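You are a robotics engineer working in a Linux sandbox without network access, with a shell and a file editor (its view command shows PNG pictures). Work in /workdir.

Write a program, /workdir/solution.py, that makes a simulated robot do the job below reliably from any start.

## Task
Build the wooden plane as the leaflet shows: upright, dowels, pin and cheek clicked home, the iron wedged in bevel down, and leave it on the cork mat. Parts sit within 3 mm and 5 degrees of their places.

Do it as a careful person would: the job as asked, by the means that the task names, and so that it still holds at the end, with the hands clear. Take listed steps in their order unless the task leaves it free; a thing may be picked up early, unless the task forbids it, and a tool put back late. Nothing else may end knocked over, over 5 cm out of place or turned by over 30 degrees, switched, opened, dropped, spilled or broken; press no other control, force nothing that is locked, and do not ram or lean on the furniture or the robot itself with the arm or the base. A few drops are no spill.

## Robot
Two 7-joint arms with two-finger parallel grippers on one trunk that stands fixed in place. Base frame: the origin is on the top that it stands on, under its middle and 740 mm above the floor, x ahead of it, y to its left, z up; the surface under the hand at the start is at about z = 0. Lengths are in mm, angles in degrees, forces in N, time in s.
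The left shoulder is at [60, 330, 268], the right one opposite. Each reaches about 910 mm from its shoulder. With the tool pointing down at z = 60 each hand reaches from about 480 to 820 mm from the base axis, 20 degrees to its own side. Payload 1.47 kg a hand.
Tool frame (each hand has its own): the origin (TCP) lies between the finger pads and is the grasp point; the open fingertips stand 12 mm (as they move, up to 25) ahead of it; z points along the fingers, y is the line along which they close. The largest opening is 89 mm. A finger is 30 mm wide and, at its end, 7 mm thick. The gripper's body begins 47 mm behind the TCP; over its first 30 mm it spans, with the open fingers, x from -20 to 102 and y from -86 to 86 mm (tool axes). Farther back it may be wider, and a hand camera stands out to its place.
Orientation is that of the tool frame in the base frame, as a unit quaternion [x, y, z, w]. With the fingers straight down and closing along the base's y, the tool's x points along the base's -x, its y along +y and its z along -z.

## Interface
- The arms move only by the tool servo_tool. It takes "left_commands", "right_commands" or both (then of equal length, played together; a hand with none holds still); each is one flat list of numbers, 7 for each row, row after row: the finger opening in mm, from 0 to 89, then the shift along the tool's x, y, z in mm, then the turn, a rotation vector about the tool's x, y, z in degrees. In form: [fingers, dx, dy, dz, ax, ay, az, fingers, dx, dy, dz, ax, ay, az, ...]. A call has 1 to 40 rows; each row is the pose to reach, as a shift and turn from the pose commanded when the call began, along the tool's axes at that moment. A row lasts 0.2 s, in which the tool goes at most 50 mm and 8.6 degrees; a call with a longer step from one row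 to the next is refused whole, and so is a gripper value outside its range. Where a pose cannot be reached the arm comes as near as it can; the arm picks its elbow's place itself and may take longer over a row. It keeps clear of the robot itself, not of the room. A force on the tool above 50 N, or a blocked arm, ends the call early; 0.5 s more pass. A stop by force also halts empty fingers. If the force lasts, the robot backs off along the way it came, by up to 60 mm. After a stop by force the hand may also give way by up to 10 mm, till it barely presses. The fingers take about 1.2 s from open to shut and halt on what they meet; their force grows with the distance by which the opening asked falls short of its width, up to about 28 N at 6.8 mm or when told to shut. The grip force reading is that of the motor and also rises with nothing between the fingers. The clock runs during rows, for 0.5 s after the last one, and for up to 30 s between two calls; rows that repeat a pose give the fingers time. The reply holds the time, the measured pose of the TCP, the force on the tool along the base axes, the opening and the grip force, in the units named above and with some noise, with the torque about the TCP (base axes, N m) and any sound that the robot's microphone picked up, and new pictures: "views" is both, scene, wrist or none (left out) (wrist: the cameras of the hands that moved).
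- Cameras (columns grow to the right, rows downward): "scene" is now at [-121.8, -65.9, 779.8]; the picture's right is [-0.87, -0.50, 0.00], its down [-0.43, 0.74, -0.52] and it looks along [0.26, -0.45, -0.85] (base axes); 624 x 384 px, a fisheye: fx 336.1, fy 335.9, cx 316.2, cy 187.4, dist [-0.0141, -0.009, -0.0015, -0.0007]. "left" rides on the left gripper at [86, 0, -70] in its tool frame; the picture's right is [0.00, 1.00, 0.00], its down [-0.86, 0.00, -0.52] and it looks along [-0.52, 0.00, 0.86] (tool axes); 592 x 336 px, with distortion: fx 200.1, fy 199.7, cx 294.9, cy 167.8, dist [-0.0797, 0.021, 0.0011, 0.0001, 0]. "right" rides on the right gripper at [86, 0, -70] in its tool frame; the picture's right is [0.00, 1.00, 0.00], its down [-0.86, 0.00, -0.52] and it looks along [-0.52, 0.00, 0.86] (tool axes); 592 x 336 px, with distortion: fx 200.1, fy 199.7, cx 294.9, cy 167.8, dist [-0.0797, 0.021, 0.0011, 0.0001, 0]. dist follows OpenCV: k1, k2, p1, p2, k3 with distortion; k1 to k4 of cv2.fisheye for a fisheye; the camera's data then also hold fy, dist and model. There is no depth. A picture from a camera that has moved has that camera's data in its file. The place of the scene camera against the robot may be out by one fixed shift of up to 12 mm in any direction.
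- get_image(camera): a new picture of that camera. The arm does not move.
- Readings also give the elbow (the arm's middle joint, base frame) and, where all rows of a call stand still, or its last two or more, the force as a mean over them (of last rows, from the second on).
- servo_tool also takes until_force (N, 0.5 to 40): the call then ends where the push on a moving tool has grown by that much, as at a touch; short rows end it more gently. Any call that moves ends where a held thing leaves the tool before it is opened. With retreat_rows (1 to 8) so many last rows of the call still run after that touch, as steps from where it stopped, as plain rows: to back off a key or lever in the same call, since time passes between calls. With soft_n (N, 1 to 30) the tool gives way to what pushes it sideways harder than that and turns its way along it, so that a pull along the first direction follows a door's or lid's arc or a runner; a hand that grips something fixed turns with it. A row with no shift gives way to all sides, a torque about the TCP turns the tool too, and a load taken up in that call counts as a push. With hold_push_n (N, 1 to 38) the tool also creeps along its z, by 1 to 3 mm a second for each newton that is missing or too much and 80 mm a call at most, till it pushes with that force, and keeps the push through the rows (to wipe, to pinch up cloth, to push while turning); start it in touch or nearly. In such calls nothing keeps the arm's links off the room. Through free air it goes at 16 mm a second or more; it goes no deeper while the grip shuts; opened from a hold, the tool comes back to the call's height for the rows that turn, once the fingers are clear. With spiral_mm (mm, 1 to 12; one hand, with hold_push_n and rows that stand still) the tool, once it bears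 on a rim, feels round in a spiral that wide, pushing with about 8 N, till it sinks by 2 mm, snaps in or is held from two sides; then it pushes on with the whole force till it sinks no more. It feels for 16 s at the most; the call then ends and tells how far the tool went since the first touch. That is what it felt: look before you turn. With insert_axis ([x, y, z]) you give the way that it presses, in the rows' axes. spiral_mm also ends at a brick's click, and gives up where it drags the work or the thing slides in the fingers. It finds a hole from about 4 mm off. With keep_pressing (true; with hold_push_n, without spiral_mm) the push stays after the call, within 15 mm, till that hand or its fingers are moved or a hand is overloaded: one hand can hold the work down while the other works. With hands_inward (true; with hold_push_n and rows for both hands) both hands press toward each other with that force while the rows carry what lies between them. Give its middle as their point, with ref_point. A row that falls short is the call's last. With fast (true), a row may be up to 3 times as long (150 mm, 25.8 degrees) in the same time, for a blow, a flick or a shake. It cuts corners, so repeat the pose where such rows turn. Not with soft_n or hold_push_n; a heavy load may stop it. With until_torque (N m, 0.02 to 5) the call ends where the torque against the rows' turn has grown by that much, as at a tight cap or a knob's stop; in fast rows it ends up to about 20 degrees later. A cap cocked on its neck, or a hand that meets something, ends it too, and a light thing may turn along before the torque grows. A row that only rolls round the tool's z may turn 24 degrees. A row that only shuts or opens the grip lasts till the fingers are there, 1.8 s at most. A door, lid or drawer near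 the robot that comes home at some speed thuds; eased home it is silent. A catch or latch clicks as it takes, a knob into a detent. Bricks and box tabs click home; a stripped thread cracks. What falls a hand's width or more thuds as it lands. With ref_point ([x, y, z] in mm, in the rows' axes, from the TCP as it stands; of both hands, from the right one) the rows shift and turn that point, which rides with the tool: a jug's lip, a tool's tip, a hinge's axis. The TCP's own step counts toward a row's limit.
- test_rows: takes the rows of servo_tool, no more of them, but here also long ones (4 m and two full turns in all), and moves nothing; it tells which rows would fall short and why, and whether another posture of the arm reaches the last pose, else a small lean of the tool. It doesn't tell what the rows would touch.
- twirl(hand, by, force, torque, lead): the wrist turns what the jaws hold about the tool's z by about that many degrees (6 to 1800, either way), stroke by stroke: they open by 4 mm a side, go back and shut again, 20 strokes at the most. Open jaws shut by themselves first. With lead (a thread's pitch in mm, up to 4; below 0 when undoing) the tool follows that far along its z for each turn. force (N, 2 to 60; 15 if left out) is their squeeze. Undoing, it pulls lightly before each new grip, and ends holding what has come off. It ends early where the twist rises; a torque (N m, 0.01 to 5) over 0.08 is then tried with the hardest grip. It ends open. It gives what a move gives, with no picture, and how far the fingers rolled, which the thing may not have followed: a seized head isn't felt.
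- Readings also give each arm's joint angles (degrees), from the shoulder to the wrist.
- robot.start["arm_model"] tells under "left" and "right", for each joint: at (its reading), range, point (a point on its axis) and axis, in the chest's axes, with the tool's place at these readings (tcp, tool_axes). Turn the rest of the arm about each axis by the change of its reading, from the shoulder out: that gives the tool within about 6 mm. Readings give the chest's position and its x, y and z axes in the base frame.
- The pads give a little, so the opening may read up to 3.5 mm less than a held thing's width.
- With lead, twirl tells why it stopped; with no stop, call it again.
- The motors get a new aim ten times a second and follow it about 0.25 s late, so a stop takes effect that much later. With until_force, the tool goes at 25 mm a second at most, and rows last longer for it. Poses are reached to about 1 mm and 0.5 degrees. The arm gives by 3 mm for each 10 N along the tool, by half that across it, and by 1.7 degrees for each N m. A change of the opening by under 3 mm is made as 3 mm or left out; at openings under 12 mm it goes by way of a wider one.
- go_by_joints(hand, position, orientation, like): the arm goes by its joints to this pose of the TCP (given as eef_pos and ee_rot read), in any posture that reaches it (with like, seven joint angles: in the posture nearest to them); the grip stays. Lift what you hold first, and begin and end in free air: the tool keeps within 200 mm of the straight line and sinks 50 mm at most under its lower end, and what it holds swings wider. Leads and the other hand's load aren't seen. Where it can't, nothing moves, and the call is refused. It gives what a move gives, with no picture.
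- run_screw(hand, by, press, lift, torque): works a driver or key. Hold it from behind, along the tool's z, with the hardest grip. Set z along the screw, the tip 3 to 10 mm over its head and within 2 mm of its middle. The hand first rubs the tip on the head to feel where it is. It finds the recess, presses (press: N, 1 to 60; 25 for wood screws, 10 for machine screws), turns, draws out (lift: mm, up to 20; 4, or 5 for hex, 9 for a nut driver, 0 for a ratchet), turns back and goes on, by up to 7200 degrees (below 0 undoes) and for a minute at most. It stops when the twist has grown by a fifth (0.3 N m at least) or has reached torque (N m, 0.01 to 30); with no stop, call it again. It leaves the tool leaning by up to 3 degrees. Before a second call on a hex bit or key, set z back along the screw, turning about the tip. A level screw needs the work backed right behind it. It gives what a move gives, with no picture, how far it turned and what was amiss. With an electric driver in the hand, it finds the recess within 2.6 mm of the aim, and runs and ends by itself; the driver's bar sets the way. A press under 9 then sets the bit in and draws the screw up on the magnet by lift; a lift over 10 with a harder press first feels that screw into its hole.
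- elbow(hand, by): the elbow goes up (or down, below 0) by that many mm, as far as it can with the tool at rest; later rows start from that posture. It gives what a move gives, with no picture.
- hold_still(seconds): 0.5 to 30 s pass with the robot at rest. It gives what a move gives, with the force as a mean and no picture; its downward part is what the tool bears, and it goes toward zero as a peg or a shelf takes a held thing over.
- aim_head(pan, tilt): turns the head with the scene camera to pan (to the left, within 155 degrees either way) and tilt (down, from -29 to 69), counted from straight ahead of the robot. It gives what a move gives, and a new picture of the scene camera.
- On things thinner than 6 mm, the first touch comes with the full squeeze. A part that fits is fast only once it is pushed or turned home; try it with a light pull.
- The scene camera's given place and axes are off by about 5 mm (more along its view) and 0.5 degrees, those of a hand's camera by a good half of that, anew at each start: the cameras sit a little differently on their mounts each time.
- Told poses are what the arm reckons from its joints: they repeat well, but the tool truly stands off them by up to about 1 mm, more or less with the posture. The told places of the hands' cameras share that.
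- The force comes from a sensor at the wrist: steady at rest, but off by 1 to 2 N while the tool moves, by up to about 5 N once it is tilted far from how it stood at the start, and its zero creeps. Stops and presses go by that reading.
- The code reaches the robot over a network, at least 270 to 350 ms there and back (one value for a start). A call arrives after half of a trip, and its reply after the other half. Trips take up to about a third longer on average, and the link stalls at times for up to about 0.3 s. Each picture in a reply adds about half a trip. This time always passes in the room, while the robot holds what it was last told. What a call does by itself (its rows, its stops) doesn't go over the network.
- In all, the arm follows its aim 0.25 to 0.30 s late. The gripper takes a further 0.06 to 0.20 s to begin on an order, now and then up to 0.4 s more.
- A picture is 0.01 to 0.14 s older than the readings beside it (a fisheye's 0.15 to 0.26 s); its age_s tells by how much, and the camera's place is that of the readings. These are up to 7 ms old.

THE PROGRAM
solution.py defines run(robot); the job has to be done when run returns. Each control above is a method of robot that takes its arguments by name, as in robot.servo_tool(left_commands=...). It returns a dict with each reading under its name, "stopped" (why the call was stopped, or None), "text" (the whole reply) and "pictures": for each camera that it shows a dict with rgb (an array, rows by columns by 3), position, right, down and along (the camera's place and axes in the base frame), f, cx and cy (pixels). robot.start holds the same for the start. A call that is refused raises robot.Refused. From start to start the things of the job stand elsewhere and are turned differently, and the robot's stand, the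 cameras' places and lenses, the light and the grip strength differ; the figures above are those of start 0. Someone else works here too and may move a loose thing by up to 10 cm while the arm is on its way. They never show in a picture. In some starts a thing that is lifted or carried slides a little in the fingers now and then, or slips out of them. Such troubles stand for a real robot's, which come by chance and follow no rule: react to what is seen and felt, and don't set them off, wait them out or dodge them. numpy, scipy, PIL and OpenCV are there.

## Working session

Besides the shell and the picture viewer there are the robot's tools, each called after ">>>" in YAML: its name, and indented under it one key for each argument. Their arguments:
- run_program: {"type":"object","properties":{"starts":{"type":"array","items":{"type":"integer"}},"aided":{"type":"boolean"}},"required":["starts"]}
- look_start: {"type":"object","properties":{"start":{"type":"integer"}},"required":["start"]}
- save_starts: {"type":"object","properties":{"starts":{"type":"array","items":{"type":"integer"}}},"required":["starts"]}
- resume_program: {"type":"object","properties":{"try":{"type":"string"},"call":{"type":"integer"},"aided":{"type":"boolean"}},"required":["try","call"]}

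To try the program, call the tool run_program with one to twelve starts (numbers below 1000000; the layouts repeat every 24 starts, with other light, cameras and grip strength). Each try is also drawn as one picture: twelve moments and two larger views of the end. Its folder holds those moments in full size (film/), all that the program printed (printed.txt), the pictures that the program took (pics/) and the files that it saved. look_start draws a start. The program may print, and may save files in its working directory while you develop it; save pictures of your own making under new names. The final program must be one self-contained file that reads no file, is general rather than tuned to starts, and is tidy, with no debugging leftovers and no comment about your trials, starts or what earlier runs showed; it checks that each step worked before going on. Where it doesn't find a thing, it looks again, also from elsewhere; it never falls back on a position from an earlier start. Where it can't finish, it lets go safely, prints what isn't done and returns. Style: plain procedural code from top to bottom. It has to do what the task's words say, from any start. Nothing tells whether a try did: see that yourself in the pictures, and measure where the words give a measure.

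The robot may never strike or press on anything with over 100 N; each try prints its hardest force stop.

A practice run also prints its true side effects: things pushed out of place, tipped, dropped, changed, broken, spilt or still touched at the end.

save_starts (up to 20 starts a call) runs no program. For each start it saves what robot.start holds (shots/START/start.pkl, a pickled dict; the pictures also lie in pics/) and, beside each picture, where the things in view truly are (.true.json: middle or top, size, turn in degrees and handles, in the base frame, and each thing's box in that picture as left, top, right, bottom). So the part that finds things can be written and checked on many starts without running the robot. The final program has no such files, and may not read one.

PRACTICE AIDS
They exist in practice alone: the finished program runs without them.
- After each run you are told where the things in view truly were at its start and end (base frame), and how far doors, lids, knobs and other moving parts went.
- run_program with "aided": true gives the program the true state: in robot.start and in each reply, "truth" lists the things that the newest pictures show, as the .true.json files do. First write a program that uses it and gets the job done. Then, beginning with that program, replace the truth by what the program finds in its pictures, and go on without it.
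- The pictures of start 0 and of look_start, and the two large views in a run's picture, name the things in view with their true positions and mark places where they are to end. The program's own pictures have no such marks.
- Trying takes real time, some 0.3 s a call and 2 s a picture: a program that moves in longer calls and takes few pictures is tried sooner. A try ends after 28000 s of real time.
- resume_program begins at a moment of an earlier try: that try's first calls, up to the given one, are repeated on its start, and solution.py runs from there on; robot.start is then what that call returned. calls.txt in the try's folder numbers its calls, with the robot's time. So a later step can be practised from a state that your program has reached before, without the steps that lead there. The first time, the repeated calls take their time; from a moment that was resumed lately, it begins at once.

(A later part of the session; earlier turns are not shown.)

```bash
cd /workdir; cat src/20_cam.py src/30_holes.py src/40_outline.py
```

```text
# ---------------------------------------------------------------- the hand camera

def look():
    """A new picture of the hand camera, taken at rest."""
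    told = state["robot"].get_image(camera="right")["pictures"]["right"]
    pose = shift(*told["position"])
    pose[:3, :3] = np.array([told["right"], told["down"], told["along"]], float).T
    return develop({"rgb": np.asarray(told["rgb"], np.float32), "told": pose, "tool": state["tool"],
                    "lens": np.array([told["f"], told["fy"], told["cx"], told["cy"]], float),
                    "dist": np.array(told["dist"], float), "width": state["width"]})


def develop(picture):
    """Adds the tint of each pixel, and a mask of the pixels that the hand itself does not cover."""
    logs = np.log(cv2.GaussianBlur(picture["rgb"], (0, 0), 0.7) + 4)
    tint = np.dstack([logs[..., 0] - logs[..., 1], logs[..., 1] - logs[..., 2]])
    if "blue" not in state:
        bluest = np.median(tint[tint.sum(-1) < np.percentile(tint.sum(-1), 15)], 0)
        state["blue"] = np.median(tint[np.linalg.norm(tint - bluest, axis=-1) < 0.1], 0)
    picture["tint"] = tint - state["blue"]
    picture["clear"] = np.pad(np.ones(np.array(tint.shape[:2]) - 4, np.float32), 2)
    picture["clear"][int(project(picture, apply(picture["tool"], [38, 0, -52]))[1]) - 2:] = 0
    half, tip = picture["width"] / 2, tip_ahead(picture["width"])
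    profiles = [[(half - 1, tip + 1), (half + 8, tip + 1), (half - 1, tip - 45), (half + 16, tip - 45)],
                [(half - 1, tip - 40), (half + 22, tip - 36), (min(half, 20) - 1, -52), (half + 36, -52)]]
    for profile, side in itertools.product(profiles, (-1, 1)):
        picture = masked(picture, [(x, side * y, z) for x in (-17, 18) for y, z in profile])
    return picture


def masked(picture, corners):
    """The picture with a convex solid, given in the tool's frame, taken out of its clear pixels."""
    hull = cv2.convexHull(project(picture, apply(picture["tool"], corners)).astype(np.int32))
    clear = cv2.fillConvexPoly(picture["clear"].copy(), hull, 0)
    return {**picture, "clear": cv2.polylines(clear, [hull], True, 0, 4)}


def camera_pose(picture, mount=None):
    mount = state["mount"] if mount is None else mount
    return picture["told"] @ shift(*mount[:3]) @ turn(*mount[3:])


def project(picture, points, mount=None):
    """The pixels of points in the base frame; those outside the lens' field land far off."""
    local = apply(inverse(camera_pose(picture, mount)), points)
    depth = np.maximum(local[..., 2], 1e-3)
    x, y = np.clip(local[..., 0] / depth, -3, 3), np.clip(local[..., 1] / depth, -3, 3)
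    k1, k2, p1, p2, k3 = picture["dist"]
    r2 = x * x + y * y
    radial = 1 + k1 * r2 + k2 * r2 ** 2 + k3 * r2 ** 3
    fx, fy, cx, cy = picture["lens"]
    return np.stack([fx * (x * radial + 2 * p1 * x * y + p2 * (r2 + 2 * x * x)) + cx,
                     fy * (y * radial + p1 * (r2 + 2 * y * y) + 2 * p2 * x * y) + cy], -1)


def sample(image, pixels):
    """The image's values at pixels of any shape; 0 outside of it."""
    pixels = np.asarray(pixels, np.float32)
    grid = pixels.reshape(-1, pixels.shape[-2], 2)
    values = cv2.remap(image, grid[..., 0], grid[..., 1], cv2.INTER_LINEAR)
    return values.reshape(pixels.shape[:-1] + image.shape[2:])


def plane_grid(pose, half_x, half_y, step):
    """Points of a regular grid in the x-y plane of a pose, with y along the rows."""
    x, y = np.meshgrid(np.arange(-half_x, half_x + 1e-6, step), np.arange(-half_y, half_y + 1e-6, step))
    return apply(pose, np.stack([x, y, np.zeros_like(x)], -1))


def likeness(picture, name):
    """For each pixel, from 0 to 1, how much its tint is that of the named thing."""
    if name == "wedge":
        return np.clip((picture["tint"][..., 0] - 0.85) / 0.15, 0, 1).astype(np.float32)
    if name in ("body", "upright"):
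        return np.max([likeness(picture, part) for part in ("cherry", "heel", "walnut")], axis=0)
    tint = np.array(state["tints"][name], np.float32)
    spread = 0.05 + 0.09 * np.linalg.norm(tint)
    return np.exp(-(np.linalg.norm(picture["tint"] - tint, axis=-1) / spread) ** 4 / 2).astype(np.float32)


def share(picture, name, points):
    """How much of the points is in view, and how much of that has the named thing's tint."""
    pixels = project(picture, points)
    clear = sample(picture["clear"], pixels)
    return float(clear.mean()), float((sample(likeness(picture, name), pixels) * clear).sum() / (clear.sum() + 1e-6))


def inner_points(outline, height, inset=3.0):
    """Points spread over the inside of an outline."""
    outline = np.array(outline, np.float32)
    (x0, y0), (x1, y1) = outline.min(0), outline.max(0)
    return np.array([(x, y, height) for x in np.arange(x0, x1, 3.0) for y in np.arange(y0, y1, 3.0)
                     if cv2.pointPolygonTest(outline, (float(x), float(y)), True) >= inset])


# ---------------------------------------------------------------- parts with holes

def hole_centre(picture, pose, radius):
    """The middle of a dark hole near the origin of pose, in that pose's x-y plane, or None."""
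    red = np.ascontiguousarray(picture["rgb"][..., 0])
    pixel = np.linalg.norm(pose[:3, 3] - picture["told"][:3, 3]) / picture["lens"][0]
    rim = radius + 1.2 + 1.2 * pixel
    local = plane_grid(np.eye(4), rim + 2, rim + 2, 0.4)
    distance = np.linalg.norm(local, axis=-1)
    for _ in range(6):
        patch = sample(red, project(picture, apply(pose, local)))
        ring = patch[(distance > rim) & (distance < rim + 2)]
        light, dark = np.median(ring), np.percentile(patch[distance < radius], 15)
        if dark > 0.6 * light - 2:
            return None
        weight = np.clip((0.75 * light + 0.25 * dark - patch) / (0.5 * (light - dark)), 0, 1) * (distance < rim)
        miss = (local * weight[..., None]).sum((0, 1)) / weight.sum()
        pose = pose @ shift(*miss)
    seen = np.sqrt(weight.sum() * 0.16 / np.pi)
    if abs(seen - radius) > 0.9 + 0.3 * pixel or np.percentile(ring, 4) < 0.55 * light or np.linalg.norm(miss) > 0.2:
        return None
    return pose[:3, 3]


def holes_at(picture, height, near, reach):
    """All holes in wood that the picture shows at this height, within reach of near."""
    grid = plane_grid(shift(near[0], near[1], height), reach, reach, 1.0)
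    view = sample(picture["rgb"], project(picture, grid))
    red = cv2.GaussianBlur(view[..., 0], (0, 0), 1.0)
    distance = np.hypot(*np.mgrid[-9:10, -9:10])
    ring = cv2.erode(red, ((distance > 7.4) & (distance < 8.6)).astype(np.uint8))
    darkness = (cv2.GaussianBlur(red, (0, 0), 1.5) + 2) / (ring + 1e-3)
    warm = cv2.blur(view[..., 0], (17, 17)) > 1.15 * cv2.blur(view[..., 2], (17, 17))
    lowest = (darkness == cv2.erode(darkness, np.ones((9, 9), np.uint8))) & (darkness < 0.75) & warm
    holes = []
    for point in grid[lowest]:
        centre = hole_centre(picture, shift(*point), 4.5)
        if centre is not None and all(np.linalg.norm(centre - other) > 4 for other in holes):
            holes.append(centre)
    return np.array(holes).reshape(-1, 3)


def align(model, seen, height):
    """The flat pose that best lays the model's points on the seen ones."""
    model, seen = model[:, 0] + 1j * model[:, 1], seen[:, 0] + 1j * seen[:, 1]
    spin = np.vdot(model - model.mean(), seen - seen.mean())
    origin = seen.mean() - model.mean() * spin / abs(spin)
    return flat(origin.real, origin.imag, height, np.degrees(np.angle(spin)))


def hole_patterns(holes, pattern, slack):
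    """Flat poses that lay the pattern on the holes, each with its (pattern index, hole) pairs."""
    found = {}
    for (i, j), (a, b) in itertools.product(itertools.combinations(range(len(pattern)), 2),
                                            itertools.permutations(range(len(holes)), 2)):
        if abs(np.linalg.norm(pattern[i] - pattern[j]) - np.linalg.norm(holes[a] - holes[b])) > 2 * slack:
            continue
        pose = align(pattern[[i, j]], holes[[a, b]], 0)
        gaps = np.linalg.norm(apply(pose, np.c_[pattern, np.zeros(len(pattern))])[:, None, :2] - holes[:, :2], axis=-1)
        pairs = tuple((k, int(gaps[k].argmin())) for k in range(len(pattern)) if gaps[k].min() < 1.5 * slack)
        if len(pairs) >= 2:
            found[pairs] = align(pattern[[k for k, _ in pairs]], holes[[h for _, h in pairs]], 0)
    return [(pose, [(k, holes[h]) for k, h in pairs]) for pairs, pose in found.items()]


def find_wood(picture, name, near, reach, foot, slack=1.2):
    """A wooden part lying at height foot: its pose and the holes seen of it, or None."""
    part = WOOD[name]
    holes = holes_at(picture, foot + part["thick"], near, reach)
    face = inner_points(part["outline"], part["thick"])
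    best, best_score = None, 0.0
    for pose, pairs in hole_patterns(holes, HOLES[part["holes"]], slack):
        if len(pairs) >= min(3, len(part["holes"])):
            in_view, alike = share(picture, name, apply(raised(pose, foot), face))
            score = alike + 0.05 * len(pairs)
            if in_view > 0.5 and alike > (0.3 if len(pairs) > 3 else 0.6) and score > best_score:
                best, best_score = (raised(pose, foot), pairs), score
    return best


def fit_mount(sightings, pose):
    """Fits the camera's mount to the cherry cheek's holes as (picture, hole, pixel); gives the miss in pixels."""
    def misses(values):
        part = flat(values[6], values[7], pose[2, 3], values[8])
        gaps = [project(picture, apply(part, [*HOLES[hole], 9]), values[:6]) - pixel
                for picture, hole, pixel in sightings]
        return np.r_[np.concatenate(gaps), 0.2 * values[:6] / [4, 4, 4, 0.4, 0.4, 0.4]]

    fit = least_squares(misses, np.r_[state["mount"], pose[:2, 3], yaw_of(pose)], loss="soft_l1", f_scale=0.4)
    state["mount"] = fit.x[:6]
    return float(np.sqrt(np.mean(fit.fun[:-6] ** 2)))


# ---------------------------------------------------------------- things by their outlines

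def silhouette(picture, corners, pose):
    """Points along the outline that a convex solid shows, and their outward directions in the picture."""
    local = apply(inverse(camera_pose(picture)) @ pose, corners)
    rays = local[:, :2] / np.maximum(local[:, 2:], 1.0)
    hull = corners[cv2.convexHull(rays.astype(np.float32), returnPoints=False)[:, 0]]
    points, ahead = [], []
    for start, end in zip(hull, np.roll(hull, -1, 0)):
        count = int(np.ceil(np.linalg.norm(end - start) / 2.5))
        points += [start + (end - start) * (k + 0.5) / count for k in range(count)]
        ahead += [unit(end - start)] * count
    points = np.array(points)
    along = project(picture, apply(pose, points + ahead)) - project(picture, apply(pose, points))
    along /= np.linalg.norm(along, axis=1, keepdims=True) + 1e-9
    return points, np.c_[along[:, 1], -along[:, 0]]


def hidden(points, eye, corners):
    """Which of the points a convex solid hides from the eye."""
    planes = ConvexHull(corners).equations
    slope = (points - eye) @ planes[:, :3].T + 1e-9
    crossing = -(planes[:, :3] @ eye + planes[:, 3] + 0.3) / slope
    return np.where(slope < 0, crossing, 0).max(1) < np.where(slope > 0, crossing, 1).min(1).clip(max=1)


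def edges_near(picture, alike, pixels, normals, reach):
    """Where along each normal the thing's tint ends, in pixels, whether it clearly does, and whether it is in view."""
    steps = np.arange(-reach - 4, reach + 4.1, 0.5)
    lines = pixels[:, None] + steps[:, None] * normals[:, None]
    tint, colour = sample(alike, lines), sample(picture["rgb"], lines)
    places = np.arange(8, len(steps) - 8)
    fall = tint[:, places[:, None] - [3, 4, 5, 6]].mean(2) - tint[:, places[:, None] + [3, 4, 5, 6]].mean(2)
    best = places[(fall - 0.01 * np.abs(steps[places])).argmax(1)]
    rows, window = np.arange(len(pixels))[:, None], best[:, None] + np.arange(-4, 5)
    slope = np.square(colour[rows, window + 1] - colour[rows, window - 1]).sum(2) ** 2 + 1e-6
    clear = sample(picture["clear"], lines)[rows, window].min(1) > 0.9
    return (slope * steps[window]).sum(1) / slope.sum(1), clear & (fall.max(1) > 0.5), clear


def slid(values):
    return flat(values[0], values[1], 0, values[2])


def fit_outline(picture, solids, pose, moved=slid, count=3):
    """Moves a pose till its solids, as (name, corners), lie on what is seen; also gives the share that fits."""
    alike = {name: likeness(picture, name) for name, _ in solids}
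    for reach in (7, 4, 2, 2):
        found, in_view, eye = [], 0, apply(inverse(pose), picture["told"][:3, 3])
        for name, corners in solids:
            points, normals = silhouette(picture, corners, pose)
            shown = ~np.any([hidden(points, eye, other) for _, other in solids], axis=0)
            pixels = project(picture, apply(pose, points))
            offsets, good, clear = edges_near(picture, alike[name], pixels, normals, reach)
            found.append(np.c_[points, normals, (pixels * normals).sum(1) + offsets][good & shown])
            in_view += np.sum(clear & shown)
        found = np.vstack(found)
        if len(found) < 10:
            return pose, 0.0

        def misses(values):
            pixels = project(picture, apply(pose @ moved(values), found[:, :3]))
            return np.r_[(pixels * found[:, 3:5]).sum(1) - found[:, 5], 0.05 * values]

        fit = least_squares(misses, np.zeros(count), loss="cauchy", f_scale=reach / 4)
        pose = pose @ moved(fit.x)
    return pose, float(np.sum(np.abs(fit.fun[:-count]) < 1) / in_view)


def middle_of(outline):
    return np.r_[(np.min(outline, 0) + np.max(outline, 0)) / 2, 0.0]


def places_for(picture, name, outline, height, near, reach, count=2):
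    """The flat poses, at height 0, in which an outline at that height best covers its tint, as (score, pose)."""
    step, middle = 3.0, middle_of(outline)
    outline = np.c_[outline, np.zeros(len(outline))] - middle
    size = int(np.linalg.norm(outline, axis=1).max() / step) + 4
    grid = plane_grid(shift(near[0], near[1], height), reach + size * step, reach + size * step, step)
    pixels = project(picture, grid)
    view = sample(picture["clear"], pixels) * (2 * sample(likeness(picture, name), pixels) - 1)
    yaws, scores = np.arange(-180, 180, 4.0), []
    for yaw in yaws:
        inside = np.zeros((2 * size + 1, 2 * size + 1), np.uint8)
        corners = apply(turn(z=yaw), outline)[:, :2] / step + size
        cv2.fillConvexPoly(inside, np.round(corners * 16).astype(np.int32), 1, shift=4)
        rim = cv2.dilate(inside, np.ones((7, 7), np.uint8)) - inside
        scores.append(cv2.matchTemplate(view, (inside / inside.sum() - 0.5 * rim / rim.sum()).astype(np.float32),
                                        cv2.TM_CCORR))
    scores, places = np.array(scores), []
    for _ in range(count):
        k, row, column = np.unravel_index(scores.argmax(), scores.shape)
        if scores[k, row, column] > 0.3:
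            places.append((float(scores[k, row, column]),
                           flat(*grid[row + size, column + size, :2], 0, yaws[k]) @ shift(*-middle)))
        scores[np.abs(wrap(yaws - yaws[k])) < 25, max(row - 8, 0):row + 9, max(column - 8, 0):column + 9] = -1
    return places
```

```bash
cd /workdir; cat src/50_find.py
```

```text
# ---------------------------------------------------------------- finding things

STAND = shift(0, 29, 0) @ turn(x=90)
BED = shift(20, 0, 0) @ turn(y=45)
BLADES = {
    "iron": np.array([(x, y, z) for y in (-19, 19) for x, z in ((-62, 0), (-62, 4), (62, 4), (55, 0))], float),
    "wedge": np.array([(x, y, z) for y in (-19, 19) for x, z in ((-45, 0), (-45, 19), (45, 2), (45, 0))], float),
}


def wood_solid(name, foot=0.0):
    return name, prism(WOOD[name]["outline"], foot, foot + WOOD[name]["thick"])


def shape_of(name):
    """A thing's solids, and the outline that it shows from above with that outline's height."""
    if name in WOOD:
        return [wood_solid(name)], WOOD[name]["outline"], WOOD[name]["thick"]
    if name == "block":
        return [(name, prism(rectangle(82, 22), 0, 24))], rectangle(82, 22), 24
    if name in BLADES:
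        return [(name, BLADES[name])], rectangle(BLADES[name][:, 0].max(), 19), BLADES[name][:, 2].mean() * 2
    if name == "upright":
        return [(tint, apply(STAND, corners)) for tint, corners in state["built"]], rectangle(95, 29), 40
    top = max(corners[:, 2].max() for tint, corners in state["built"] if tint in WOOD)
    return state["built"], WOOD["cherry"]["outline"], (9 + top) / 2


def foot_of(name, pose):
    """The height that a thing lies at in this place."""
    if name in BLADES:
        return REST_TOP
    middle = apply(inverse(state["at"]["mat"]) @ pose, middle_of(shape_of(name)[1]))
    return MAT_TOP if np.abs(middle[:2]).max() < 125 else 0.0


def laid(name, pose):
    return raised(pose, foot_of(name, pose) - pose[2, 3])


def stamp_darkness(picture, pose):
    """How dark the marks are near the iron's end at -x, where the butt bears the maker's name."""
    patch = sample(picture["rgb"][..., 1].copy(), project(picture, plane_grid(pose @ shift(-51, 0, 4), 8, 13, 0.5)))
    lines = patch.mean(0)
    return float(1 - lines.min() / np.median(lines))


def on_holes(picture, pose, holes):
    """A pose shifted so that its empty holes, as points in its frame, lie on those that are seen."""
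    places = [pose @ shift(*hole) for hole in holes]
    misses = [seen - place[:3, 3] for place in places if (seen := hole_centre(picture, place, 4.5)) is not None]
    log("   hole misses", np.array(misses)[:, :2].ravel() if misses else None)
    return shift(*np.median(misses, 0)) @ pose if misses else pose


def spot(picture, name, guess):
    """The exact pose of a thing that lies near a guess, or None."""
    solids, outline, top = shape_of(name)
    near = apply(guess, middle_of(outline))
    if state["held"]:
        picture = masked(picture, state["held"]["corners"])
    if name in WOOD:
        found = find_wood(picture, name, near, 130, guess[2, 3])
        return found and found[0]
    starts = [guess] + [laid(name, pose) for _, pose in places_for(picture, name, outline, guess[2, 3] + top, near, 120)]
    pose, fitting = max((fit_outline(picture, solids, start) for start in starts), key=lambda fit: fit[1])
    log("   spot", name, pose[:3, 3], "%.2f share %.2f" % (yaw_of(pose), fitting))
    if fitting < (0.6 if name in BLADES else 0.35):
        return None
    other_way = pose @ turn(z=180)
    if name == "iron" and stamp_darkness(picture, other_way) > stamp_darkness(picture, pose):
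        return fit_outline(picture, solids, other_way)[0]
    if name == "block":
        empty = [(slot, 0, 24) for number, slot in enumerate(SLOTS) if number not in state["in block"]]
        return on_holes(picture, other_way if apart(pose, guess)[1] > 90 else pose, empty)
    if name == "body":
        return on_holes(picture, pose, [(*hole, 9) for hole in HOLES[len(solids) - 1:]])
    return pose


def survey(bearings):
    """Takes pictures of the table from points round the arm's column."""
    state["survey"] = []
    for bearing in bearings:
        travel(polar(bearing, 250 if abs(bearing) > 30 else 210, 240, 0, -10))
        state["survey"].append(look())


def guesses_for(name):
    """The likeliest places of a thing in the survey's pictures."""
    _, outline, top = shape_of(name)
    places, guesses = [], []
    for picture in state["survey"]:
        places += places_for(picture, name, outline, top + (REST_TOP if name in BLADES else 2), picture["tool"][:2, 3], 220)
    for _, pose in sorted(places, key=lambda place: -place[0]):
        middle = apply(pose, [middle_of(outline)])
        is_new = all(np.linalg.norm(middle - apply(other, middle_of(outline))) > 40 for other in guesses)
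        if is_new and room_at(middle) > 15 and np.linalg.norm(middle[0, :2] - COLUMN) < 480:
            guesses.append(laid(name, pose))
    return guesses[:3]


def hover_over(pose, grips, target, height):
    """Brings the hand over the easiest grip that the arm reaches, and gives that grip, or None."""
    places = [pose] if target is None else [pose, target]
    costs = grip_costs(grips, places, 68) if len(grips) > 1 else [0.0]
    log("   costs", np.array(costs))
    for rank in np.argsort(costs)[:16]:
        grip, hover = grips[rank], raised(pose @ grips[rank], height)
        if (costs[rank] < 150 and room_at(apply(hover, hand_corners(state["opening"]))) > 3
                and all(reach_of(place @ grip) != "not at all" for place in places) and travel(hover, pose @ grip)):
            return grip
    return None


def locate(name, grips, target=None, height=100.0):
    """Finds a thing and hovers over it; gives its pose and a grip that also suits the target."""
    guesses = [state["at"][name]] if name in state["at"] else guesses_for(name)
    for bearings in ((80, 45, 0, -45, -85), (-100, -65, -25, 25, 65), None):
        for guess in guesses:
            for _ in range(4):
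                grip = hover_over(guess, grips, target, height)
                pose = None if grip is None else spot(look(), name, guess)
                if pose is None:
                    break
                log("   found", name, pose[:3, 3], "%.2f" % yaw_of(pose), truth_of(name, pose))
                distance, angle = apart(pose, guess)
                guess = state["at"][name] = laid(name, pose)
                if distance < 12 and angle < 8 and abs(guess[2, 3] - pose[2, 3]) < 0.1:
                    return pose, grip
        if bearings:
            survey(bearings)
            guesses = guesses_for(name)
    raise Setback(f"the {name} was not found within reach")


def find_surroundings():
    """Finds the leaflet's foot and the mat."""
    board = [(x, y + back, z) for x in (-LEAFLET_HALF, LEAFLET_HALF) for back in (0, 2)
             for y, z in ((0, 0), (LEAFLET_DEPTH, LEAFLET_HEIGHT))]
    for bearing in (0, 20, -20):
        travel(polar(bearing, 205, 270, 0, -15))
        picture = look()
        feet = places_for(picture, "leaflet", rectangle(LEAFLET_HALF, 5), 0, COLUMN + [320, 0], 180, 1)
        mats = places_for(picture, "cork", rectangle(125, 125), MAT_TOP, COLUMN + [105, 0], 120, 1)
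        if feet and mats:
            foot, mat = feet[0][1], mats[0][1]
            foot = foot @ turn(z=0 if foot[0, 1] > 0 else 180) @ shift(0, -5, 0)
            state["at"]["leaflet"] = fit_outline(picture, [("leaflet", np.array(board))], foot)[0]
            mat = mat @ turn(z=-90 * round(yaw_of(mat) / 90))
            state["at"]["mat"] = fit_outline(picture, [("cork", prism(rectangle(128, 123), 0, MAT_TOP))], mat)[0]
            return
    raise Setback("the leaflet and the mat were not found")


def calibrate():
    """Finds how the camera sits on its mount, from views of the cherry cheek's holes from five sides."""
    for _ in range(3):
        sightings, views, cheek = [], 0, None
        for x, y, z, yaw, lean in ((205, 0, 230, 180, 0), (200, -20, 110, -90, 0), (200, 70, 200, -90, 25),
                                   (200, -70, 200, 90, 25), (200, 20, 110, 90, 0)):
            travel(shift(COLUMN[0] + x, COLUMN[1] + y, z) @ down(yaw, lean))
            picture = look()
            found = find_wood(picture, "cherry", state["at"]["mat"][:2, 3], 220, MAT_TOP, 2.5)
            if found:
                cheek, views = found[0], views + 1
                sightings += [(picture, hole, project(picture, point)) for hole, point in found[1]]
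        if views >= 3:
            miss = fit_mount(sightings, cheek)
            log("   mount", views, miss, state["mount"])
            if miss < 0.45:
                state["at"]["cherry"] = cheek
                return
            state["mount"] = np.zeros(6)
    raise Setback("the cherry cheek was not seen well enough to check the camera on it")
```

```bash
cd /workdir; cat src/60_steps.py; cat dev/hook.py; cat dev/build.sh
```

```text
# ---------------------------------------------------------------- handling parts

UP = np.array([0.0, 0.0, 1.0])
PECKS = [(x, y, 0.0) for x, y in [(0, 0), *ring(1.4, 6), *ring(2.7, 12)]]


def pinch(x, y, height, yaw, lean, width):
    """The grip whose fingertips stand at x, y of a part's frame, with their lower corners at height."""
    tips = shift(x, y, height + 15 * abs(np.sin(np.radians(lean))))
    return tips @ down(yaw, lean) @ shift(0, 0, -tip_ahead(width))


def edge_grips(places, height):
    """Grips across a wooden part's sole and top, each given as (x, yaw, lean)."""
    return [pinch(x, 26, height, yaw, lean, 52) for x, yaw, lean in places]


def grasp(pose, grip, width, corners):
    """Comes down on a part and shuts the fingers on it; gives the grip as it came out."""
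    state["opening"] = width + 16
    move(raised(pose @ grip, 55))
    if feel(pose @ grip, 8):
        raise Setback("the fingers met something on their way down")
    set_fingers(max(width - 12, 0))
    if abs(state["width"] - width) > 2.5:
        raise Setback("the fingers did not close on the part")
    x, _, z = (inverse(pose @ grip) @ state["tool"])[:3, 3]
    grip = grip @ shift(x, 0, z)
    state["held"] = {"grip": grip, "width": width, "corners": apply(inverse(grip), corners), "source": state["aim"]}
    return grip


def release(hover):
    """Takes the push off the tool, opens the fingers and draws back to a hover."""
    state["held"] = None
    follow([state["tool"]], rest=2)
    set_fingers(min(state["width"] + 16, 89))
    move(shift(*(hover[:3, 3] - state["aim"][:3, 3]) * 0.4) @ state["aim"], 8)
    move(hover)


def feed(seat, back, mouth, offsets):
    """Feeds the held part toward its seat, from back, till it is past the mouth; gives the seat that took it."""
    if feel(shift(*back * (mouth + 3)) @ seat, 5):
        raise Setback("the part has slid in the fingers")
    for offset in offsets:
        place = shift(*offset) @ seat
        move(shift(*back * (mouth + 5)) @ place, 4)
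        for force, least in ((5, 0.9), (10, 2.5)):
            touched = feel(shift(*back * (mouth - 4.5)) @ place, force, 1)
            depth = mouth - (state["tool"][:3, 3] - place[:3, 3]) @ back
            log("   feed", np.array(offset), "depth %.1f" % depth)
            if not touched or depth > 2.5:
                return place
            if depth < least:
                break
    move(shift(*back * (mouth + 5)) @ seat, 4)
    raise Setback("the part did not find its way in")


def clear_hand():
    """Lays a held part down where it was taken, and raises the open hand."""
    if state["held"]:
        source = state["held"]["source"]
        move(raised(state["aim"], 40), 10)
        travel(raised(source, 85))
        if state["held"]["width"] < 12:
            source = feed(source, UP, 16, PECKS)
        feel(raised(source, -4), 5)
    release(raised(state["tool"], np.clip(150 - state["tool"][2, 3], 10, 100)))


def prod(point, direction, tool, force, depth):
    """Pushes with the shut fingertips on a point, along a direction; tool gives their orientation."""
    def at(ahead):
        return shift(*(point + direction * ahead - tool[:3, 3])) @ tool @ shift(0, 0, -tip_ahead(0))

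    state["opening"] = 0
    travel(raised(at(-25), 30), at(0))
    move(at(-12), 10)
    feel(at(depth), force, 1)
    move(at(-25), 10)
    move(raised(at(-25), 50))


# ---------------------------------------------------------------- the leaflet's steps

def bring(name, grips, width, target, corners):
    """Carries a thing low over the mat to the target, where the arm can work on it."""
    for _ in range(4):
        state["opening"] = 89
        pose, grip = locate(name, grips, target, 70 if name == "upright" else 100)
        distance, angle = apart(pose, target)
        if distance < 5 and angle < 3:
            return
        grip = grasp(pose, grip, width, corners)
        move(raised(pose @ grip, 8), 4)
        move(raised(target @ grip, 6), 10)
        feel(raised(target @ grip, -3), 5, 1)
        release(raised(target @ grip, 80))
        state["at"][name] = target
    raise Setback("it does not stay where it is set down")


def lay_cherry():
    """Lays the cherry cheek where the arm can work on all of it."""
    site = state["at"]["mat"] @ flat(68, 0, MAT_TOP, -90)
    places = [(side * x, yaw + side * skew, lean) for x, skew in ((50, 0), (60, 0), (60, 12))
              for lean in (-15, -25, -35, -45) for side, yaw in ((1, 0), (-1, 180))]
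    bring("cherry", edge_grips(places, 1.5), 52, site, wood_solid("cherry")[1])
    state["at"]["body"] = state["at"].pop("cherry")
    state["built"] = [wood_solid("cherry")]


def fit_rod(number):
    """Takes a dowel or the pin from its slot in the block and clicks it into its hole in the cherry cheek."""
    name, width = ("pin", 10) if number == 4 else ("dowel", 8)
    corners = prism(ring(width / 2, 16), 0, 55)
    in_block, in_cheek = shift(SLOTS[number], 0, 8), shift(*HOLES[number], 3)
    hold = shift(0, 0, 55) @ down(0, -15 if number < 2 else 15)
    state["opening"] = 89
    block, grip = locate("block", [in_block @ turn(z=yaw) @ hold for yaw in (0, 180)], height=75)
    source = block @ grip @ inverse(hold)
    grip = grasp(source, hold, width, corners)
    move(raised(source @ grip, 72), 10)
    body, _ = locate("body", [in_cheek @ grip], height=75)
    seat = body @ in_cheek @ grip
    move(raised(seat, 32), 15)
    look(); watch()
    state["heard"] = ""
    seat = feed(seat, UP, 6, PECKS)
    for force in (24, 32):
        if "snap" not in state["heard"]:
            feel(raised(seat, -force * 0.42), force - max(state["force"][2], 0), 1)
    if "snap" not in state["heard"]:
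        raise Setback("no click was heard")
    state["built"].append((name, apply(in_cheek, corners)))
    state["in block"].discard(number)
    release(raised(seat, 75))


def fit_wood(name, places):
    """Slides a block or the walnut cheek down over the rods; the cheek is pressed till it clicks."""
    part = WOOD[name]
    grips = edge_grips(places, 1.5 if name == "walnut" else 20)
    mouth = 58 - part["seat"]
    state["opening"] = 89
    _, grip = locate(name, grips, raised(state["at"]["body"], part["seat"]))
    body, _ = locate("body", [raised(grip, part["seat"])])
    source, grip = locate(name, grips, raised(body, part["seat"]))
    grip = grasp(source, grip, 52, wood_solid(name)[1])
    move(raised(source @ grip, 80), 15)
    seat = raised(body, part["seat"]) @ grip
    travel(raised(seat, mouth + 18), seat)
    look(); watch()
    state["heard"] = ""
    seat = feed(seat, UP, mouth, PECKS)
    touched = feel(raised(seat, -14), 30, 1) if name == "walnut" else feel(raised(seat, -4), 8)
    log("   seat %.1f" % (state["tool"][2, 3] - seat[2, 3]))
    if "snap" not in state["heard"] and (state["tool"][2, 3] - seat[2, 3] > 6 or not touched and state["force"][2] < 5):
        raise Setback("it did not come down on its seat")
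    release(raised(seat, 100))
    look(); watch()
    state["built"].append(wood_solid(name, part["seat"]))


def press_walnut():
    """Presses on the walnut cheek if it has not clicked yet."""
    for x in (0, -45, 55):
        if "snap" not in state["heard"]:
            body = state["at"]["body"]
            prod(apply(body, [x, 22, 58]), -UP, body @ down(180, 0), 35, 16)
    if "snap" not in state["heard"]:
        raise Setback("no click was heard")


def roll_over():
    """Rolls the body over the edge of its sole with the shut fingertips."""
    def pushing(angle, gap=0.0):
        _, y, z = apply(turn(x=angle), [0, 52 + gap, 49])
        return pinch(3, y + 8, z - 8, 180, -25, 0)

    state["opening"] = 89
    body, _ = locate("body", [raised(pushing(0, -34), 5)], height=80)
    set_fingers(0)
    move(raised(body @ pushing(0, 9), 35))
    if feel(body @ pushing(0, 9), 6):
        raise Setback("the fingers met something on their way down")
    follow([body @ pushing(angle) for angle in np.linspace(0, 52, 18)], until_force=10)
    move(raised(state["aim"], 60))
    set_fingers(89)
    upright = spot(look(), "upright", body @ shift(0, -35, 0))
    if upright is None:
        raise Setback("the body did not roll onto its sole")
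    state["at"]["upright"] = upright


def set_upright():
    grips = [shift(x, 0, 42) @ down(180, -35) for x in (-20, -35, -50, -65)]
    bring("upright", grips, 58, state["at"]["mat"] @ flat(86, 0, MAT_TOP, -90), prism(rectangle(95, 29), 0, 52))


def fit_blade(name):
    """Slides the iron down the bed to the sole, or drives the wedge in between the iron and the pin."""
    if name == "iron":
        in_body, mouth = BED @ shift(-66, 0, 0), 63.5
        grips = [pinch(-45, 0, -3.5, 180, -15, 38), pinch(-53, 0, -3, 0, 0, 38), pinch(-53, 0, -5, 0, -15, 38)]
    else:
        in_body, mouth = BED @ shift(-54.5, 0, 4), 57.5
        grips = [pinch(-30, 0, 1, yaw, lean, 38) for yaw, lean in ((180, -15), (0, 0), (0, -15), (0, 10))]
    state["opening"] = 89
    body, _ = locate("upright", [shift(-20, 0, 42) @ down(180, -35)], height=90)
    source, grip = locate(name, grips, body @ in_body, 80)
    grip = grasp(source, grip, 38, BLADES[name])
    move(raised(source @ grip, 10), 4)
    move(raised(source @ grip, 105), 15)
    bed = body @ in_body
    back, across = -bed[:3, 0], bed[:3, 1]
    seat = bed @ shift(0, 0, 1.8) @ grip
    travel(raised(shift(*back * (mouth + 8)) @ seat, 45), seat)
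    move(shift(*back * (mouth + 8)) @ seat, 10)
    look(); watch()
    place = feed(seat, back, mouth - 3, [across * side for side in (0, 1.2, -1.2, 2.4, -2.4)])
    bed = shift(*(place[:3, 3] - seat[:3, 3])) @ bed
    feel(bed @ shift(-10, 0, 1.2) @ grip, 8, 2)
    if name == "iron":
        feel(bed @ shift(8, 0, -0.5) @ grip, 5, 1)
    else:
        feel(bed @ shift(14, 0, -2.5) @ grip, 24, 1)
    log("   depth", (inverse(bed) @ state["tool"] @ inverse(grip))[:3, 3])
    release(raised(state["tool"] @ shift(0, 0, -30), 40))
    look(); watch()
    state["clear height"] = 102.0


def begin(robot):
    """Notes the start and brings both hands up and clear of the leaflet."""
    state.update({"robot": robot, "model": robot.start["arm_model"]["right"], "opening": 89.0, "heard": "",
                  "chest": np.array(robot.start["chest position"], float), "mount": np.zeros(6), "at": {},
                  "tints": dict(TINTS), "held": None, "dropped": None, "clear height": 72.0,
                  "in block": set(range(5))})
    take_in(robot.start)
    left = measured(robot.start, "left")
    over = shift(left[0, 3] - 40, left[1, 3], 380) @ down()
    poses = between(left, over, 40) + between(over, shift(330, 220, 420) @ down(), 40)
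    take_in(robot.servo_tool(left_commands=rows_for(poses, left, 89.0)))
    x, y, z = state["tool"][:3, 3]
    move(shift(min(x, 370), y, max(z, 360 if x > 300 else 300)) @ down())


def look_around():
    find_surroundings()
    calibrate()
    survey((80, 45, -45, -85))


STEPS = [
    ("look around", look_around),
    ("lay out the cherry cheek", lay_cherry),
    ("click in the first dowel", fit_rod, 0),
    ("click in the second dowel", fit_rod, 1),
    ("click in the third dowel", fit_rod, 2),
    ("click in the fourth dowel", fit_rod, 3),
    ("click in the pin", fit_rod, 4),
    ("fit the heel block", fit_wood, "heel", [(-50, yaw, lean) for yaw in (0, 180) for lean in (10, -10, 25, -25)]),
    ("fit the toe block", fit_wood, "toe", [(62, yaw, lean) for yaw in (0, 180) for lean in (10, -10, 25, -25)]),
    ("put on the walnut cheek", fit_wood, "walnut",
     [(-10, 180, -15), (-30, 180, -15), (-30, 180, -5), (0, 180, 0), (15, 180, 15), (30, 180, 10), (10, 180, 25)]),
    ("click the walnut cheek home", press_walnut),
    ("roll the body upright", roll_over),
    ("set the body square on the mat", set_upright),
    ("put in the iron", fit_blade, "iron"),
    ("drive in the wedge", fit_blade, "wedge"),
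]


# ---- development only
import pickle as _pk, os as _os, builtins as _bi
np.set_printoptions(precision=2,suppress=True,linewidth=200)
def log(*a):
    with open('log.txt','a') as f: _bi.print(*a,file=f)
_look=look
def look():
    import sys
    p=_look()
    state['n']=state.get('n',0)+1
    q={k:v for k,v in p.items() if k not in('tint','clear')}; q['blue']=state['blue']; q['rgb']=p['rgb'].astype(np.uint8); q['mount']=state['mount'].copy(); q['truth']=state.get('truth')
    f=sys._getframe(1); q['tag']=f.f_code.co_name+'<'+f.f_back.f_code.co_name
    q['known']={k:v for k,v in state.get('at',{}).items()}; q['held']=state['held']; q['in block']=set(state['in block']); q['step']=state.get('step'); q['built']=list(state.get('built',[])); q['tints']=dict(state['tints'])
    _pk.dump(q,open('p%03d.pkl'%state['n'],'wb'))
    p['n']=state['n']
    log('   look',state['n'],q['tag'])
    return p
class _Spy:
    def __init__(s,r,k=0): s._r=r; s.start=r.start; s.Refused=r.Refused; s.k=k
    def __getattr__(s,name):
        fn=getattr(s._r,name)
        def call(**kw):
            import sys
            f=sys._getframe(1); names=[]
            while f and len(names)<5 and f.f_code.co_name!='run':
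                if f.f_code.co_name not in('follow','glide','<genexpr>','<listcomp>'): names.append(f.f_code.co_name)
                f=f.f_back
            s.k+=1
            try: r=fn(**kw)
            except Exception as e:
                log(s.k,name,'REFUSED',e); raise
            if r.get('truth'): state['truth']=r['truth']
            if 'right_eef_pos' in r:
                extra={k:v for k,v in r.items() if not k.startswith(('left','right','chest','head','stopped')) and k not in('text','time','stopped','truth','pictures')}
                st=(r['stopped'] or '').replace('(right hand)','')
                st='TOUCH' if 'as much as was asked' in st else st[:200]
                log(s.k,'<'.join(names[:3]),{k:round(float(v)) if isinstance(v,float) else v for k,v in kw.items() if k not in('right_commands','left_commands','position','orientation','like','hand')} or '','t%.0f'%r['time'],r['right_eef_pos'],'F',r['right_wrist_force'],'w',r['right_width'],'q',' '.join('%d'%v for v in r['right_joint angles']),st,extra or '')
            elif name=='test_rows' and 'fall short' in r['text']: log(s.k,'test',r['text'][:300].replace('\n',' '))
            return r
        return call
_begin=begin
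def begin(robot):
    _begin(_Spy(robot))
def dump(tag):
    d={k:v for k,v in state.items() if k not in('robot','reply','truth')}; d['k']=state['robot'].k
    d['survey']=[{**p,'rgb':p['rgb'].astype(np.uint8),'tint':None,'clear':None} for p in d.get('survey',[])]
    _pk.dump(d,open('state_%s.pkl'%tag,'wb')); log('== dump',tag,'after call',state['robot'].k)
def restore(robot,blob):
    import base64,zlib
    state.update(_pk.loads(zlib.decompress(base64.b64decode(blob)))); state['robot']=_Spy(robot,state['k'])
    state['survey']=[develop({**p,'rgb':p['rgb'].astype(np.float32)}) for p in state['survey']]
    aim=state['aim']; take_in(robot.start); state['aim']=aim
_NAMES={'cherry':'cherry plane cheek','body':'cherry plane cheek','upright':'cherry plane cheek','heel':'heel block','toe':'toe block','walnut':'walnut plane cheek','block':'dowel block','iron':'thick plane iron','wedge':'plane wedge'}
def truth_of(name,pose):
    for t in state.get('truth') or []:
        if t['name']==_NAMES[name]:
            m=np.array([0,24.5,0]) if name=='upright' else middle_of(shape_of(name)[1])
            return 'ERR %s %.1f'%((apply(pose,m)-t['centre'])[:2],wrap(yaw_of(pose)-t['yaw']))
    return ''
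def watch():
    out=[]
    for t in state.get('truth') or []:
        if 'centre' in t and t['name'] in list(_NAMES.values())+['plane dowel','brass cross pin'] and np.linalg.norm(np.array(t['centre'])-state['tool'][:3,3])<75:
            out.append('%s %s rel %s yaw %d tilt %d z %s'%(t['name'],t['centre'],np.array(t['centre'])-state['tool'][:3,3],t['yaw'],t['tilt'],t['foot_top_z']))
    log('   WATCH',' | '.join(out))
def watch_all():
    log('   ALL',' | '.join('%s %s yaw %d tilt %d z %s'%(t['name'],t['centre'],t['yaw'],t['tilt'],t['foot_top_z']) for t in state.get('truth') or [] if 'centre' in t and t['name'] in list(_NAMES.values())+['plane dowel','brass cross pin'] and np.linalg.norm(np.array(t['centre'])[:2]-state['tool'][:2,3])<130))
def run(robot):
    import traceback
    first=0
    if 'BLOB' in globals(): restore(robot,BLOB); first=state['step']+1
    else: begin(robot)
    try:
        for k in range(first,min(len(STEPS),globals().get('LAST',99)+1)):
            state['step']=k; log('==== STEP',k,STEPS[k][0])
            for attempt in range(4):
                try:
                    if attempt: clear_hand()
                    STEPS[k][1](*STEPS[k][2:]); break
                except Setback as e:
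                    log('==== SETBACK',e); look(); watch_all(); dump('set%02d_%d'%(k,attempt))
                    if state['dropped'] is not None and k not in (1,12):
                        state['opening']=89; move(raised(state['aim'],40)); look(); watch_all(); dump('drop'); raise
            else: raise Setback('gave up')
            dump('%02d'%k)
        log('==== DONE'); travel(polar(0,210,200,0,-10)); look()
    except Exception:
        log('==== FAILED',traceback.format_exc()); look()
#!/bin/bash
# build.sh [state.pkl] [extra.py]
cd /workdir
cat src/[0-8]*.py dev/hook.py > solution.py
if [ -n "$1" ] && [ "$1" != "-" ]; then python -c "import zlib,base64;print('BLOB='+repr(base64.b64encode(zlib.compress(open('$1','rb').read())).decode()))" >> solution.py; fi
if [ -n "$2" ]; then cat $2 >> solution.py; fi
python -c "import ast;ast.parse(open('/workdir/solution.py').read())"
```

```bash
cd /workdir; ls runs | tail -30; ls start0/pics; cat dev/sum.py; cat dev/off.py; cat dev/pm.py; cat /tmp/drop_test.py; cat /tmp/drop_test2.py
```

```text
030_start6
031_start7
032_start10
032_start11
032_start13
032_start14
032_start15
032_start16
032_start17
032_start18
032_start19
032_start20
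032_start21
032_start22
033_start18
034_start17
035_start18
036_start18
037_start0
037_start13
037_start14
037_start20
037_start3
037_start7
038_start0
038_start13
038_start14
038_start20
038_start3
038_start7
000_left.json
000_left.png
000_right.json
000_right.png
000_scene.json
000_scene.png
import sys,glob,re
for d in sorted(glob.glob('/workdir/runs/%s_*'%sys.argv[1]),key=lambda d:int(d.split('start')[-1])):
    try: L=open(d+'/log.txt').read().split('\n')
    except Exception: print(d,'no log'); continue
    ok=any('==== DONE' in l for l in L)
    step=0; pecks={}; notes=[]
    for l in L:
        if l.startswith('==== STEP'): step=int(l.split()[2])
        if l.startswith('   feed'): pecks[step]=pecks.get(step,0)+1
        if 'SETBACK' in l: notes.append('%d:%s'%(step,l[13:]))
        if re.match(r'^(\S+\.)?\w*(Error|Refused|Exception)\b',l): notes.append(l[:150])
        if re.search('above 50|blocked|overload',l): notes.append('%d:STOP'%step)
    t=[l for l in L if re.search(r' t\d+ ',l)]
    print(d.split('/')[-1],'DONE' if ok else 'FAIL@%d'%step, re.search(r' (t\d+) ',t[-1]).group(1), 'pecks',{k:v for k,v in pecks.items() if v>1},'surveys',sum('look' in l and 'survey<locate' in l for l in L)//5, 'joints',sum(bool(re.match(r'\d+ take_posture<',l)) for l in L)//2, notes or '')
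import glob,pickle,sys,numpy as np,cv2
for f in sorted(glob.glob('/workdir/src/[0-8]*.py')): exec(compile(open(f).read(),f,'exec'))
np.set_printoptions(precision=2,suppress=True,linewidth=170)
state['model']=pickle.load(open('/workdir/shots/0/start.pkl','rb'))['arm_model']['right']; state['chest']=np.array([0,0,268.]); state['mount']=np.zeros(6)
def loadp(run,n,mount=True):
    p=pickle.load(open(f'{run}/p{n:03d}.pkl','rb')); p['rgb']=p['rgb'].astype(np.float32)
    if mount:
        state['mount']=p['mount'][:6]
        if p.get('blue') is not None: state['blue']=p['blue']
    if mount and 'held' in p: state.update(held=p['held'],built=p['built'],at=dict(p['known']),**{'in block':p['in block']})
    return develop(p)
def truth(start):
    import json
    T={}
    for c in ('scene','right','left'):
        for t in json.load(open(f'/workdir/shots/{start%24}/pics/000_{c}.true.json'))['things']: T[t['name']]=t
    return T
def bgr(p,gain=1.3,s=1):
    im=np.clip(p['rgb'][...,::-1]*gain,0,255).astype(np.uint8).copy()
    return cv2.resize(im,None,fx=s,fy=s,interpolation=cv2.INTER_CUBIC) if s!=1 else im
def dots(im,uv,s=1,c=(0,255,0),r=1):
    for u,v in np.reshape(uv,(-1,2)):
        if abs(u)<2000 and abs(v)<2000: cv2.circle(im,(int(round(((u+.5)*s-.5)*16)),int(round(((v+.5)*s-.5)*16))),int(r*16),c,-1,cv2.LINE_AA,4)
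def tile(ims,cols,f='/tmp/m.png'):
    h=max(i.shape[0] for i in ims);w=max(i.shape[1] for i in ims)
    M=np.zeros((-(-len(ims)//cols)*h,cols*w,3),np.uint8)
    for k,i in enumerate(ims): M[(k//cols)*h:(k//cols)*h+i.shape[0],(k%cols)*w:(k%cols)*w+i.shape[1]]=i
    cv2.imwrite(f,M)
def hand_points(width):
    h=width/2
    pts=[(x,s*y,z) for s in(-1,1) for x,y,z in ((18,h+8,22),(-18,h+8,22),(20,h+42,-47),(-20,h+42,-47),(20,h+42,-77),(-20,h+42,-77),(102,25,-47),(105,25,-100),(38,55,-50),(-38,55,-50),(38,55,-130),(-38,55,-130))]
    pts+=[(46*np.cos(a),46*np.sin(a),z) for a in np.radians(np.arange(0,360,30)) for z in(-150,-220,-295)]
    return np.array(pts)
def leaf_clear(t,P):
    L=inverse(flat(t['centre'][0],t['centre'][1],0,t['yaw'])); q=apply(L,P)
    face=(np.abs(q[:,1])-96.5+0.364*q[:,2])*0.94; end=np.abs(q[:,0])-210
    return np.min(np.where((face>0)&(end>0),np.hypot(face,end),np.maximum(face,end)))
def tp(t,c=(0,0)): return flat(t['centre'][0],t['centre'][1],0,t['yaw'])@shift(-c[0],-c[1],0)
def log(*a): print(*a)
state.update(at={},tints=dict(TINTS),held=None,opening=89,**{'clear height':72,'in block':set()})
# pm.py run scale cols n...
exec(open('/workdir/dev/off.py').read())
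run=sys.argv[1]; s=float(sys.argv[2]); cols=int(sys.argv[3]); ims=[]
for n in sys.argv[4:]:
    p=loadp(run,int(n)); im=bgr(p,s=s); cv2.putText(im,n+' '+str(p.get('tag')),(4,14),0,0.45,(0,255,255),1); ims.append(im)
tile(ims,cols)
def rods_truth():
    return [(t['name'][:5],t['centre'],t['yaw'],t['tilt']) for t in state['truth'] if t['name'] in('plane dowel','brass cross pin') and t['tilt']>3]
def views_of(point,height):
    x,y=point[:2]-COLUMN; bearing=np.degrees(np.arctan2(y,x)); r=np.clip(np.hypot(x,y),190,420)
    for yaw in (-70,0,70):
        if travel(polar(bearing,r,height,yaw,-10)): look()
def run(robot):
    begin(robot); state['step']=0
    rng=np.random.default_rng(int(abs(robot.start['right_eef_pos'][0]*100+robot.start['pictures']['right']['rgb'].sum()))%9999)
    look_around(); lay_cherry(); fit_rod(0); fit_rod(1)
    for number in (2,3,4):
      try:
        name, width = ("pin", 10) if number == 4 else ("dowel", 8)
        corners = prism(ring(width / 2, 16), 0, 55)
        in_block, in_cheek = shift(SLOTS[number], 0, 8), shift(*HOLES[number], 3)
        hold = shift(0, 0, 55) @ down(0, 15)
        state["opening"] = 89
        block, grip = locate("block", [in_block @ turn(z=yaw) @ hold for yaw in (0, 180)], height=75)
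        source = block @ grip @ inverse(hold)
        grip = grasp(source, hold, width, corners)
        seat=state['at']['body']@in_cheek@grip
        up=raised(source@grip,72)
        poses=between(state['aim'],up,10)+way(up,raised(seat,75))+between(raised(seat,75),raised(seat,12),10)
        k=int(rng.integers(2,len(poses)-2))
        rows=rows_for(poses[:k],state['aim'],0)+rows_for(poses[k:k+3]+[poses[min(k+2,len(poses)-1)]],state['aim'],22)
        take_in(state['robot'].servo_tool(right_commands=rows)); state['held']=None; state['opening']=89
        state['in block'].discard(number)
        at=state['tool'][:3,3]; state['robot'].hold_still(seconds=3)
        move(raised(state['aim'],max(140-at[2],5))); views_of(at,130)
        log('>> drop',number,'phase %d/%d'%(k,len(poses)),'at',at,rods_truth())
        new=[t for t in rods_truth() if all(np.linalg.norm(np.array(t[1])-o)>3 for o in state.setdefault('old',[]))]
        for t in new:
            state['old'].append(np.array(t[1])); views_of(np.array(t[1]),100); log('>> later',rods_truth())
      except Setback as e: log('>> setback',e)
    survey((80,45,0,-45)); log('>> end',rods_truth())
def part_truth(name):
    return [(t['centre'],t['yaw'],t['tilt'],t['foot_top_z']) for t in state['truth'] if t['name']==_NAMES[name]]
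def views_of(point,height):
    x,y=point[:2]-COLUMN; bearing=np.degrees(np.arctan2(y,x)); r=np.clip(np.hypot(x,y),190,420)
    for yaw in (-70,0,70):
        if travel(polar(bearing,r,height,yaw,-10)): look()
def drop_on(poses,rng,width,name,lo=6):
    k=int(rng.integers(lo,len(poses)-2))
    rows=rows_for(poses[:k],state['aim'],width-12)+rows_for(poses[k:k+3]+[poses[min(k+2,len(poses)-1)]],state['aim'],width+10)
    take_in(state['robot'].servo_tool(right_commands=rows[-280:])); state['held']=None; state['opening']=89
    at=state['tool'][:3,3]; state['robot'].hold_still(seconds=2)
    move(raised(state['aim'],max(170-at[2],5))); views_of(at,160)
    log('>> drop',name,'phase %d/%d'%(k,len(poses)),'at',at,part_truth(name))
def run(robot):
    begin(robot); state['step']=0
    rng=np.random.default_rng(int(abs(robot.start['right_eef_pos'][0]*100+robot.start['pictures']['right']['rgb'].sum()))%9999)
    for k in range(7): STEPS[k][1](*STEPS[k][2:])
    for name in ('iron','wedge'):
      try:
        state['opening']=89
        body=flat(251,-330,4,-90)
        if name=='iron': in_body,mouth,grips=BED@shift(-66,0,0),63.5,[pinch(-45, 0, -3.5, 180, -15, 38), pinch(-53, 0, -3, 0, 0, 38), pinch(-53, 0, -5, 0, -15, 38)]
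        else: in_body,mouth,grips=BED@shift(-54.5,0,4),57.5,[pinch(-30, 0, 1, yaw, lean, 38) for yaw, lean in ((180, -15), (0, 0), (0, -15), (0, 10))]
        source, grip = locate(name, grips, body @ in_body, 80)
        grip = grasp(source, grip, 38, BLADES[name])
        bed=body@in_body; up=raised(source@grip,105)
        poses=between(state['aim'],up,15)+way(up,raised(shift(*-bed[:3,0]*(mouth+8))@bed@grip,45))
        drop_on(poses[:len(poses)*3//5],rng,38,name,3)
      except Setback as e: log('>> setback',e)
    for k in (7,8,9):
      try:
        name,places=STEPS[k][2:]; part=WOOD[name]
        grips = edge_grips(places, 1.5 if name == "walnut" else 20); state["opening"] = 89; body=state['at']['body']
        source, grip = locate(name, grips, raised(body, part["seat"]))
        grip = grasp(source, grip, 52, wood_solid(name)[1])
        seat = raised(body, part["seat"]) @ grip; mouth=58-part['seat']; up=raised(source@grip,80)
        poses=between(state['aim'],up,15)+way(up,raised(seat,mouth+18))+between(raised(seat,mouth+18),raised(seat,mouth+3),4)
        drop_on(poses,rng,52,name,4)
      except Setback as e: log('>> setback',e)
    survey((80,45,0,-45,-85))
```

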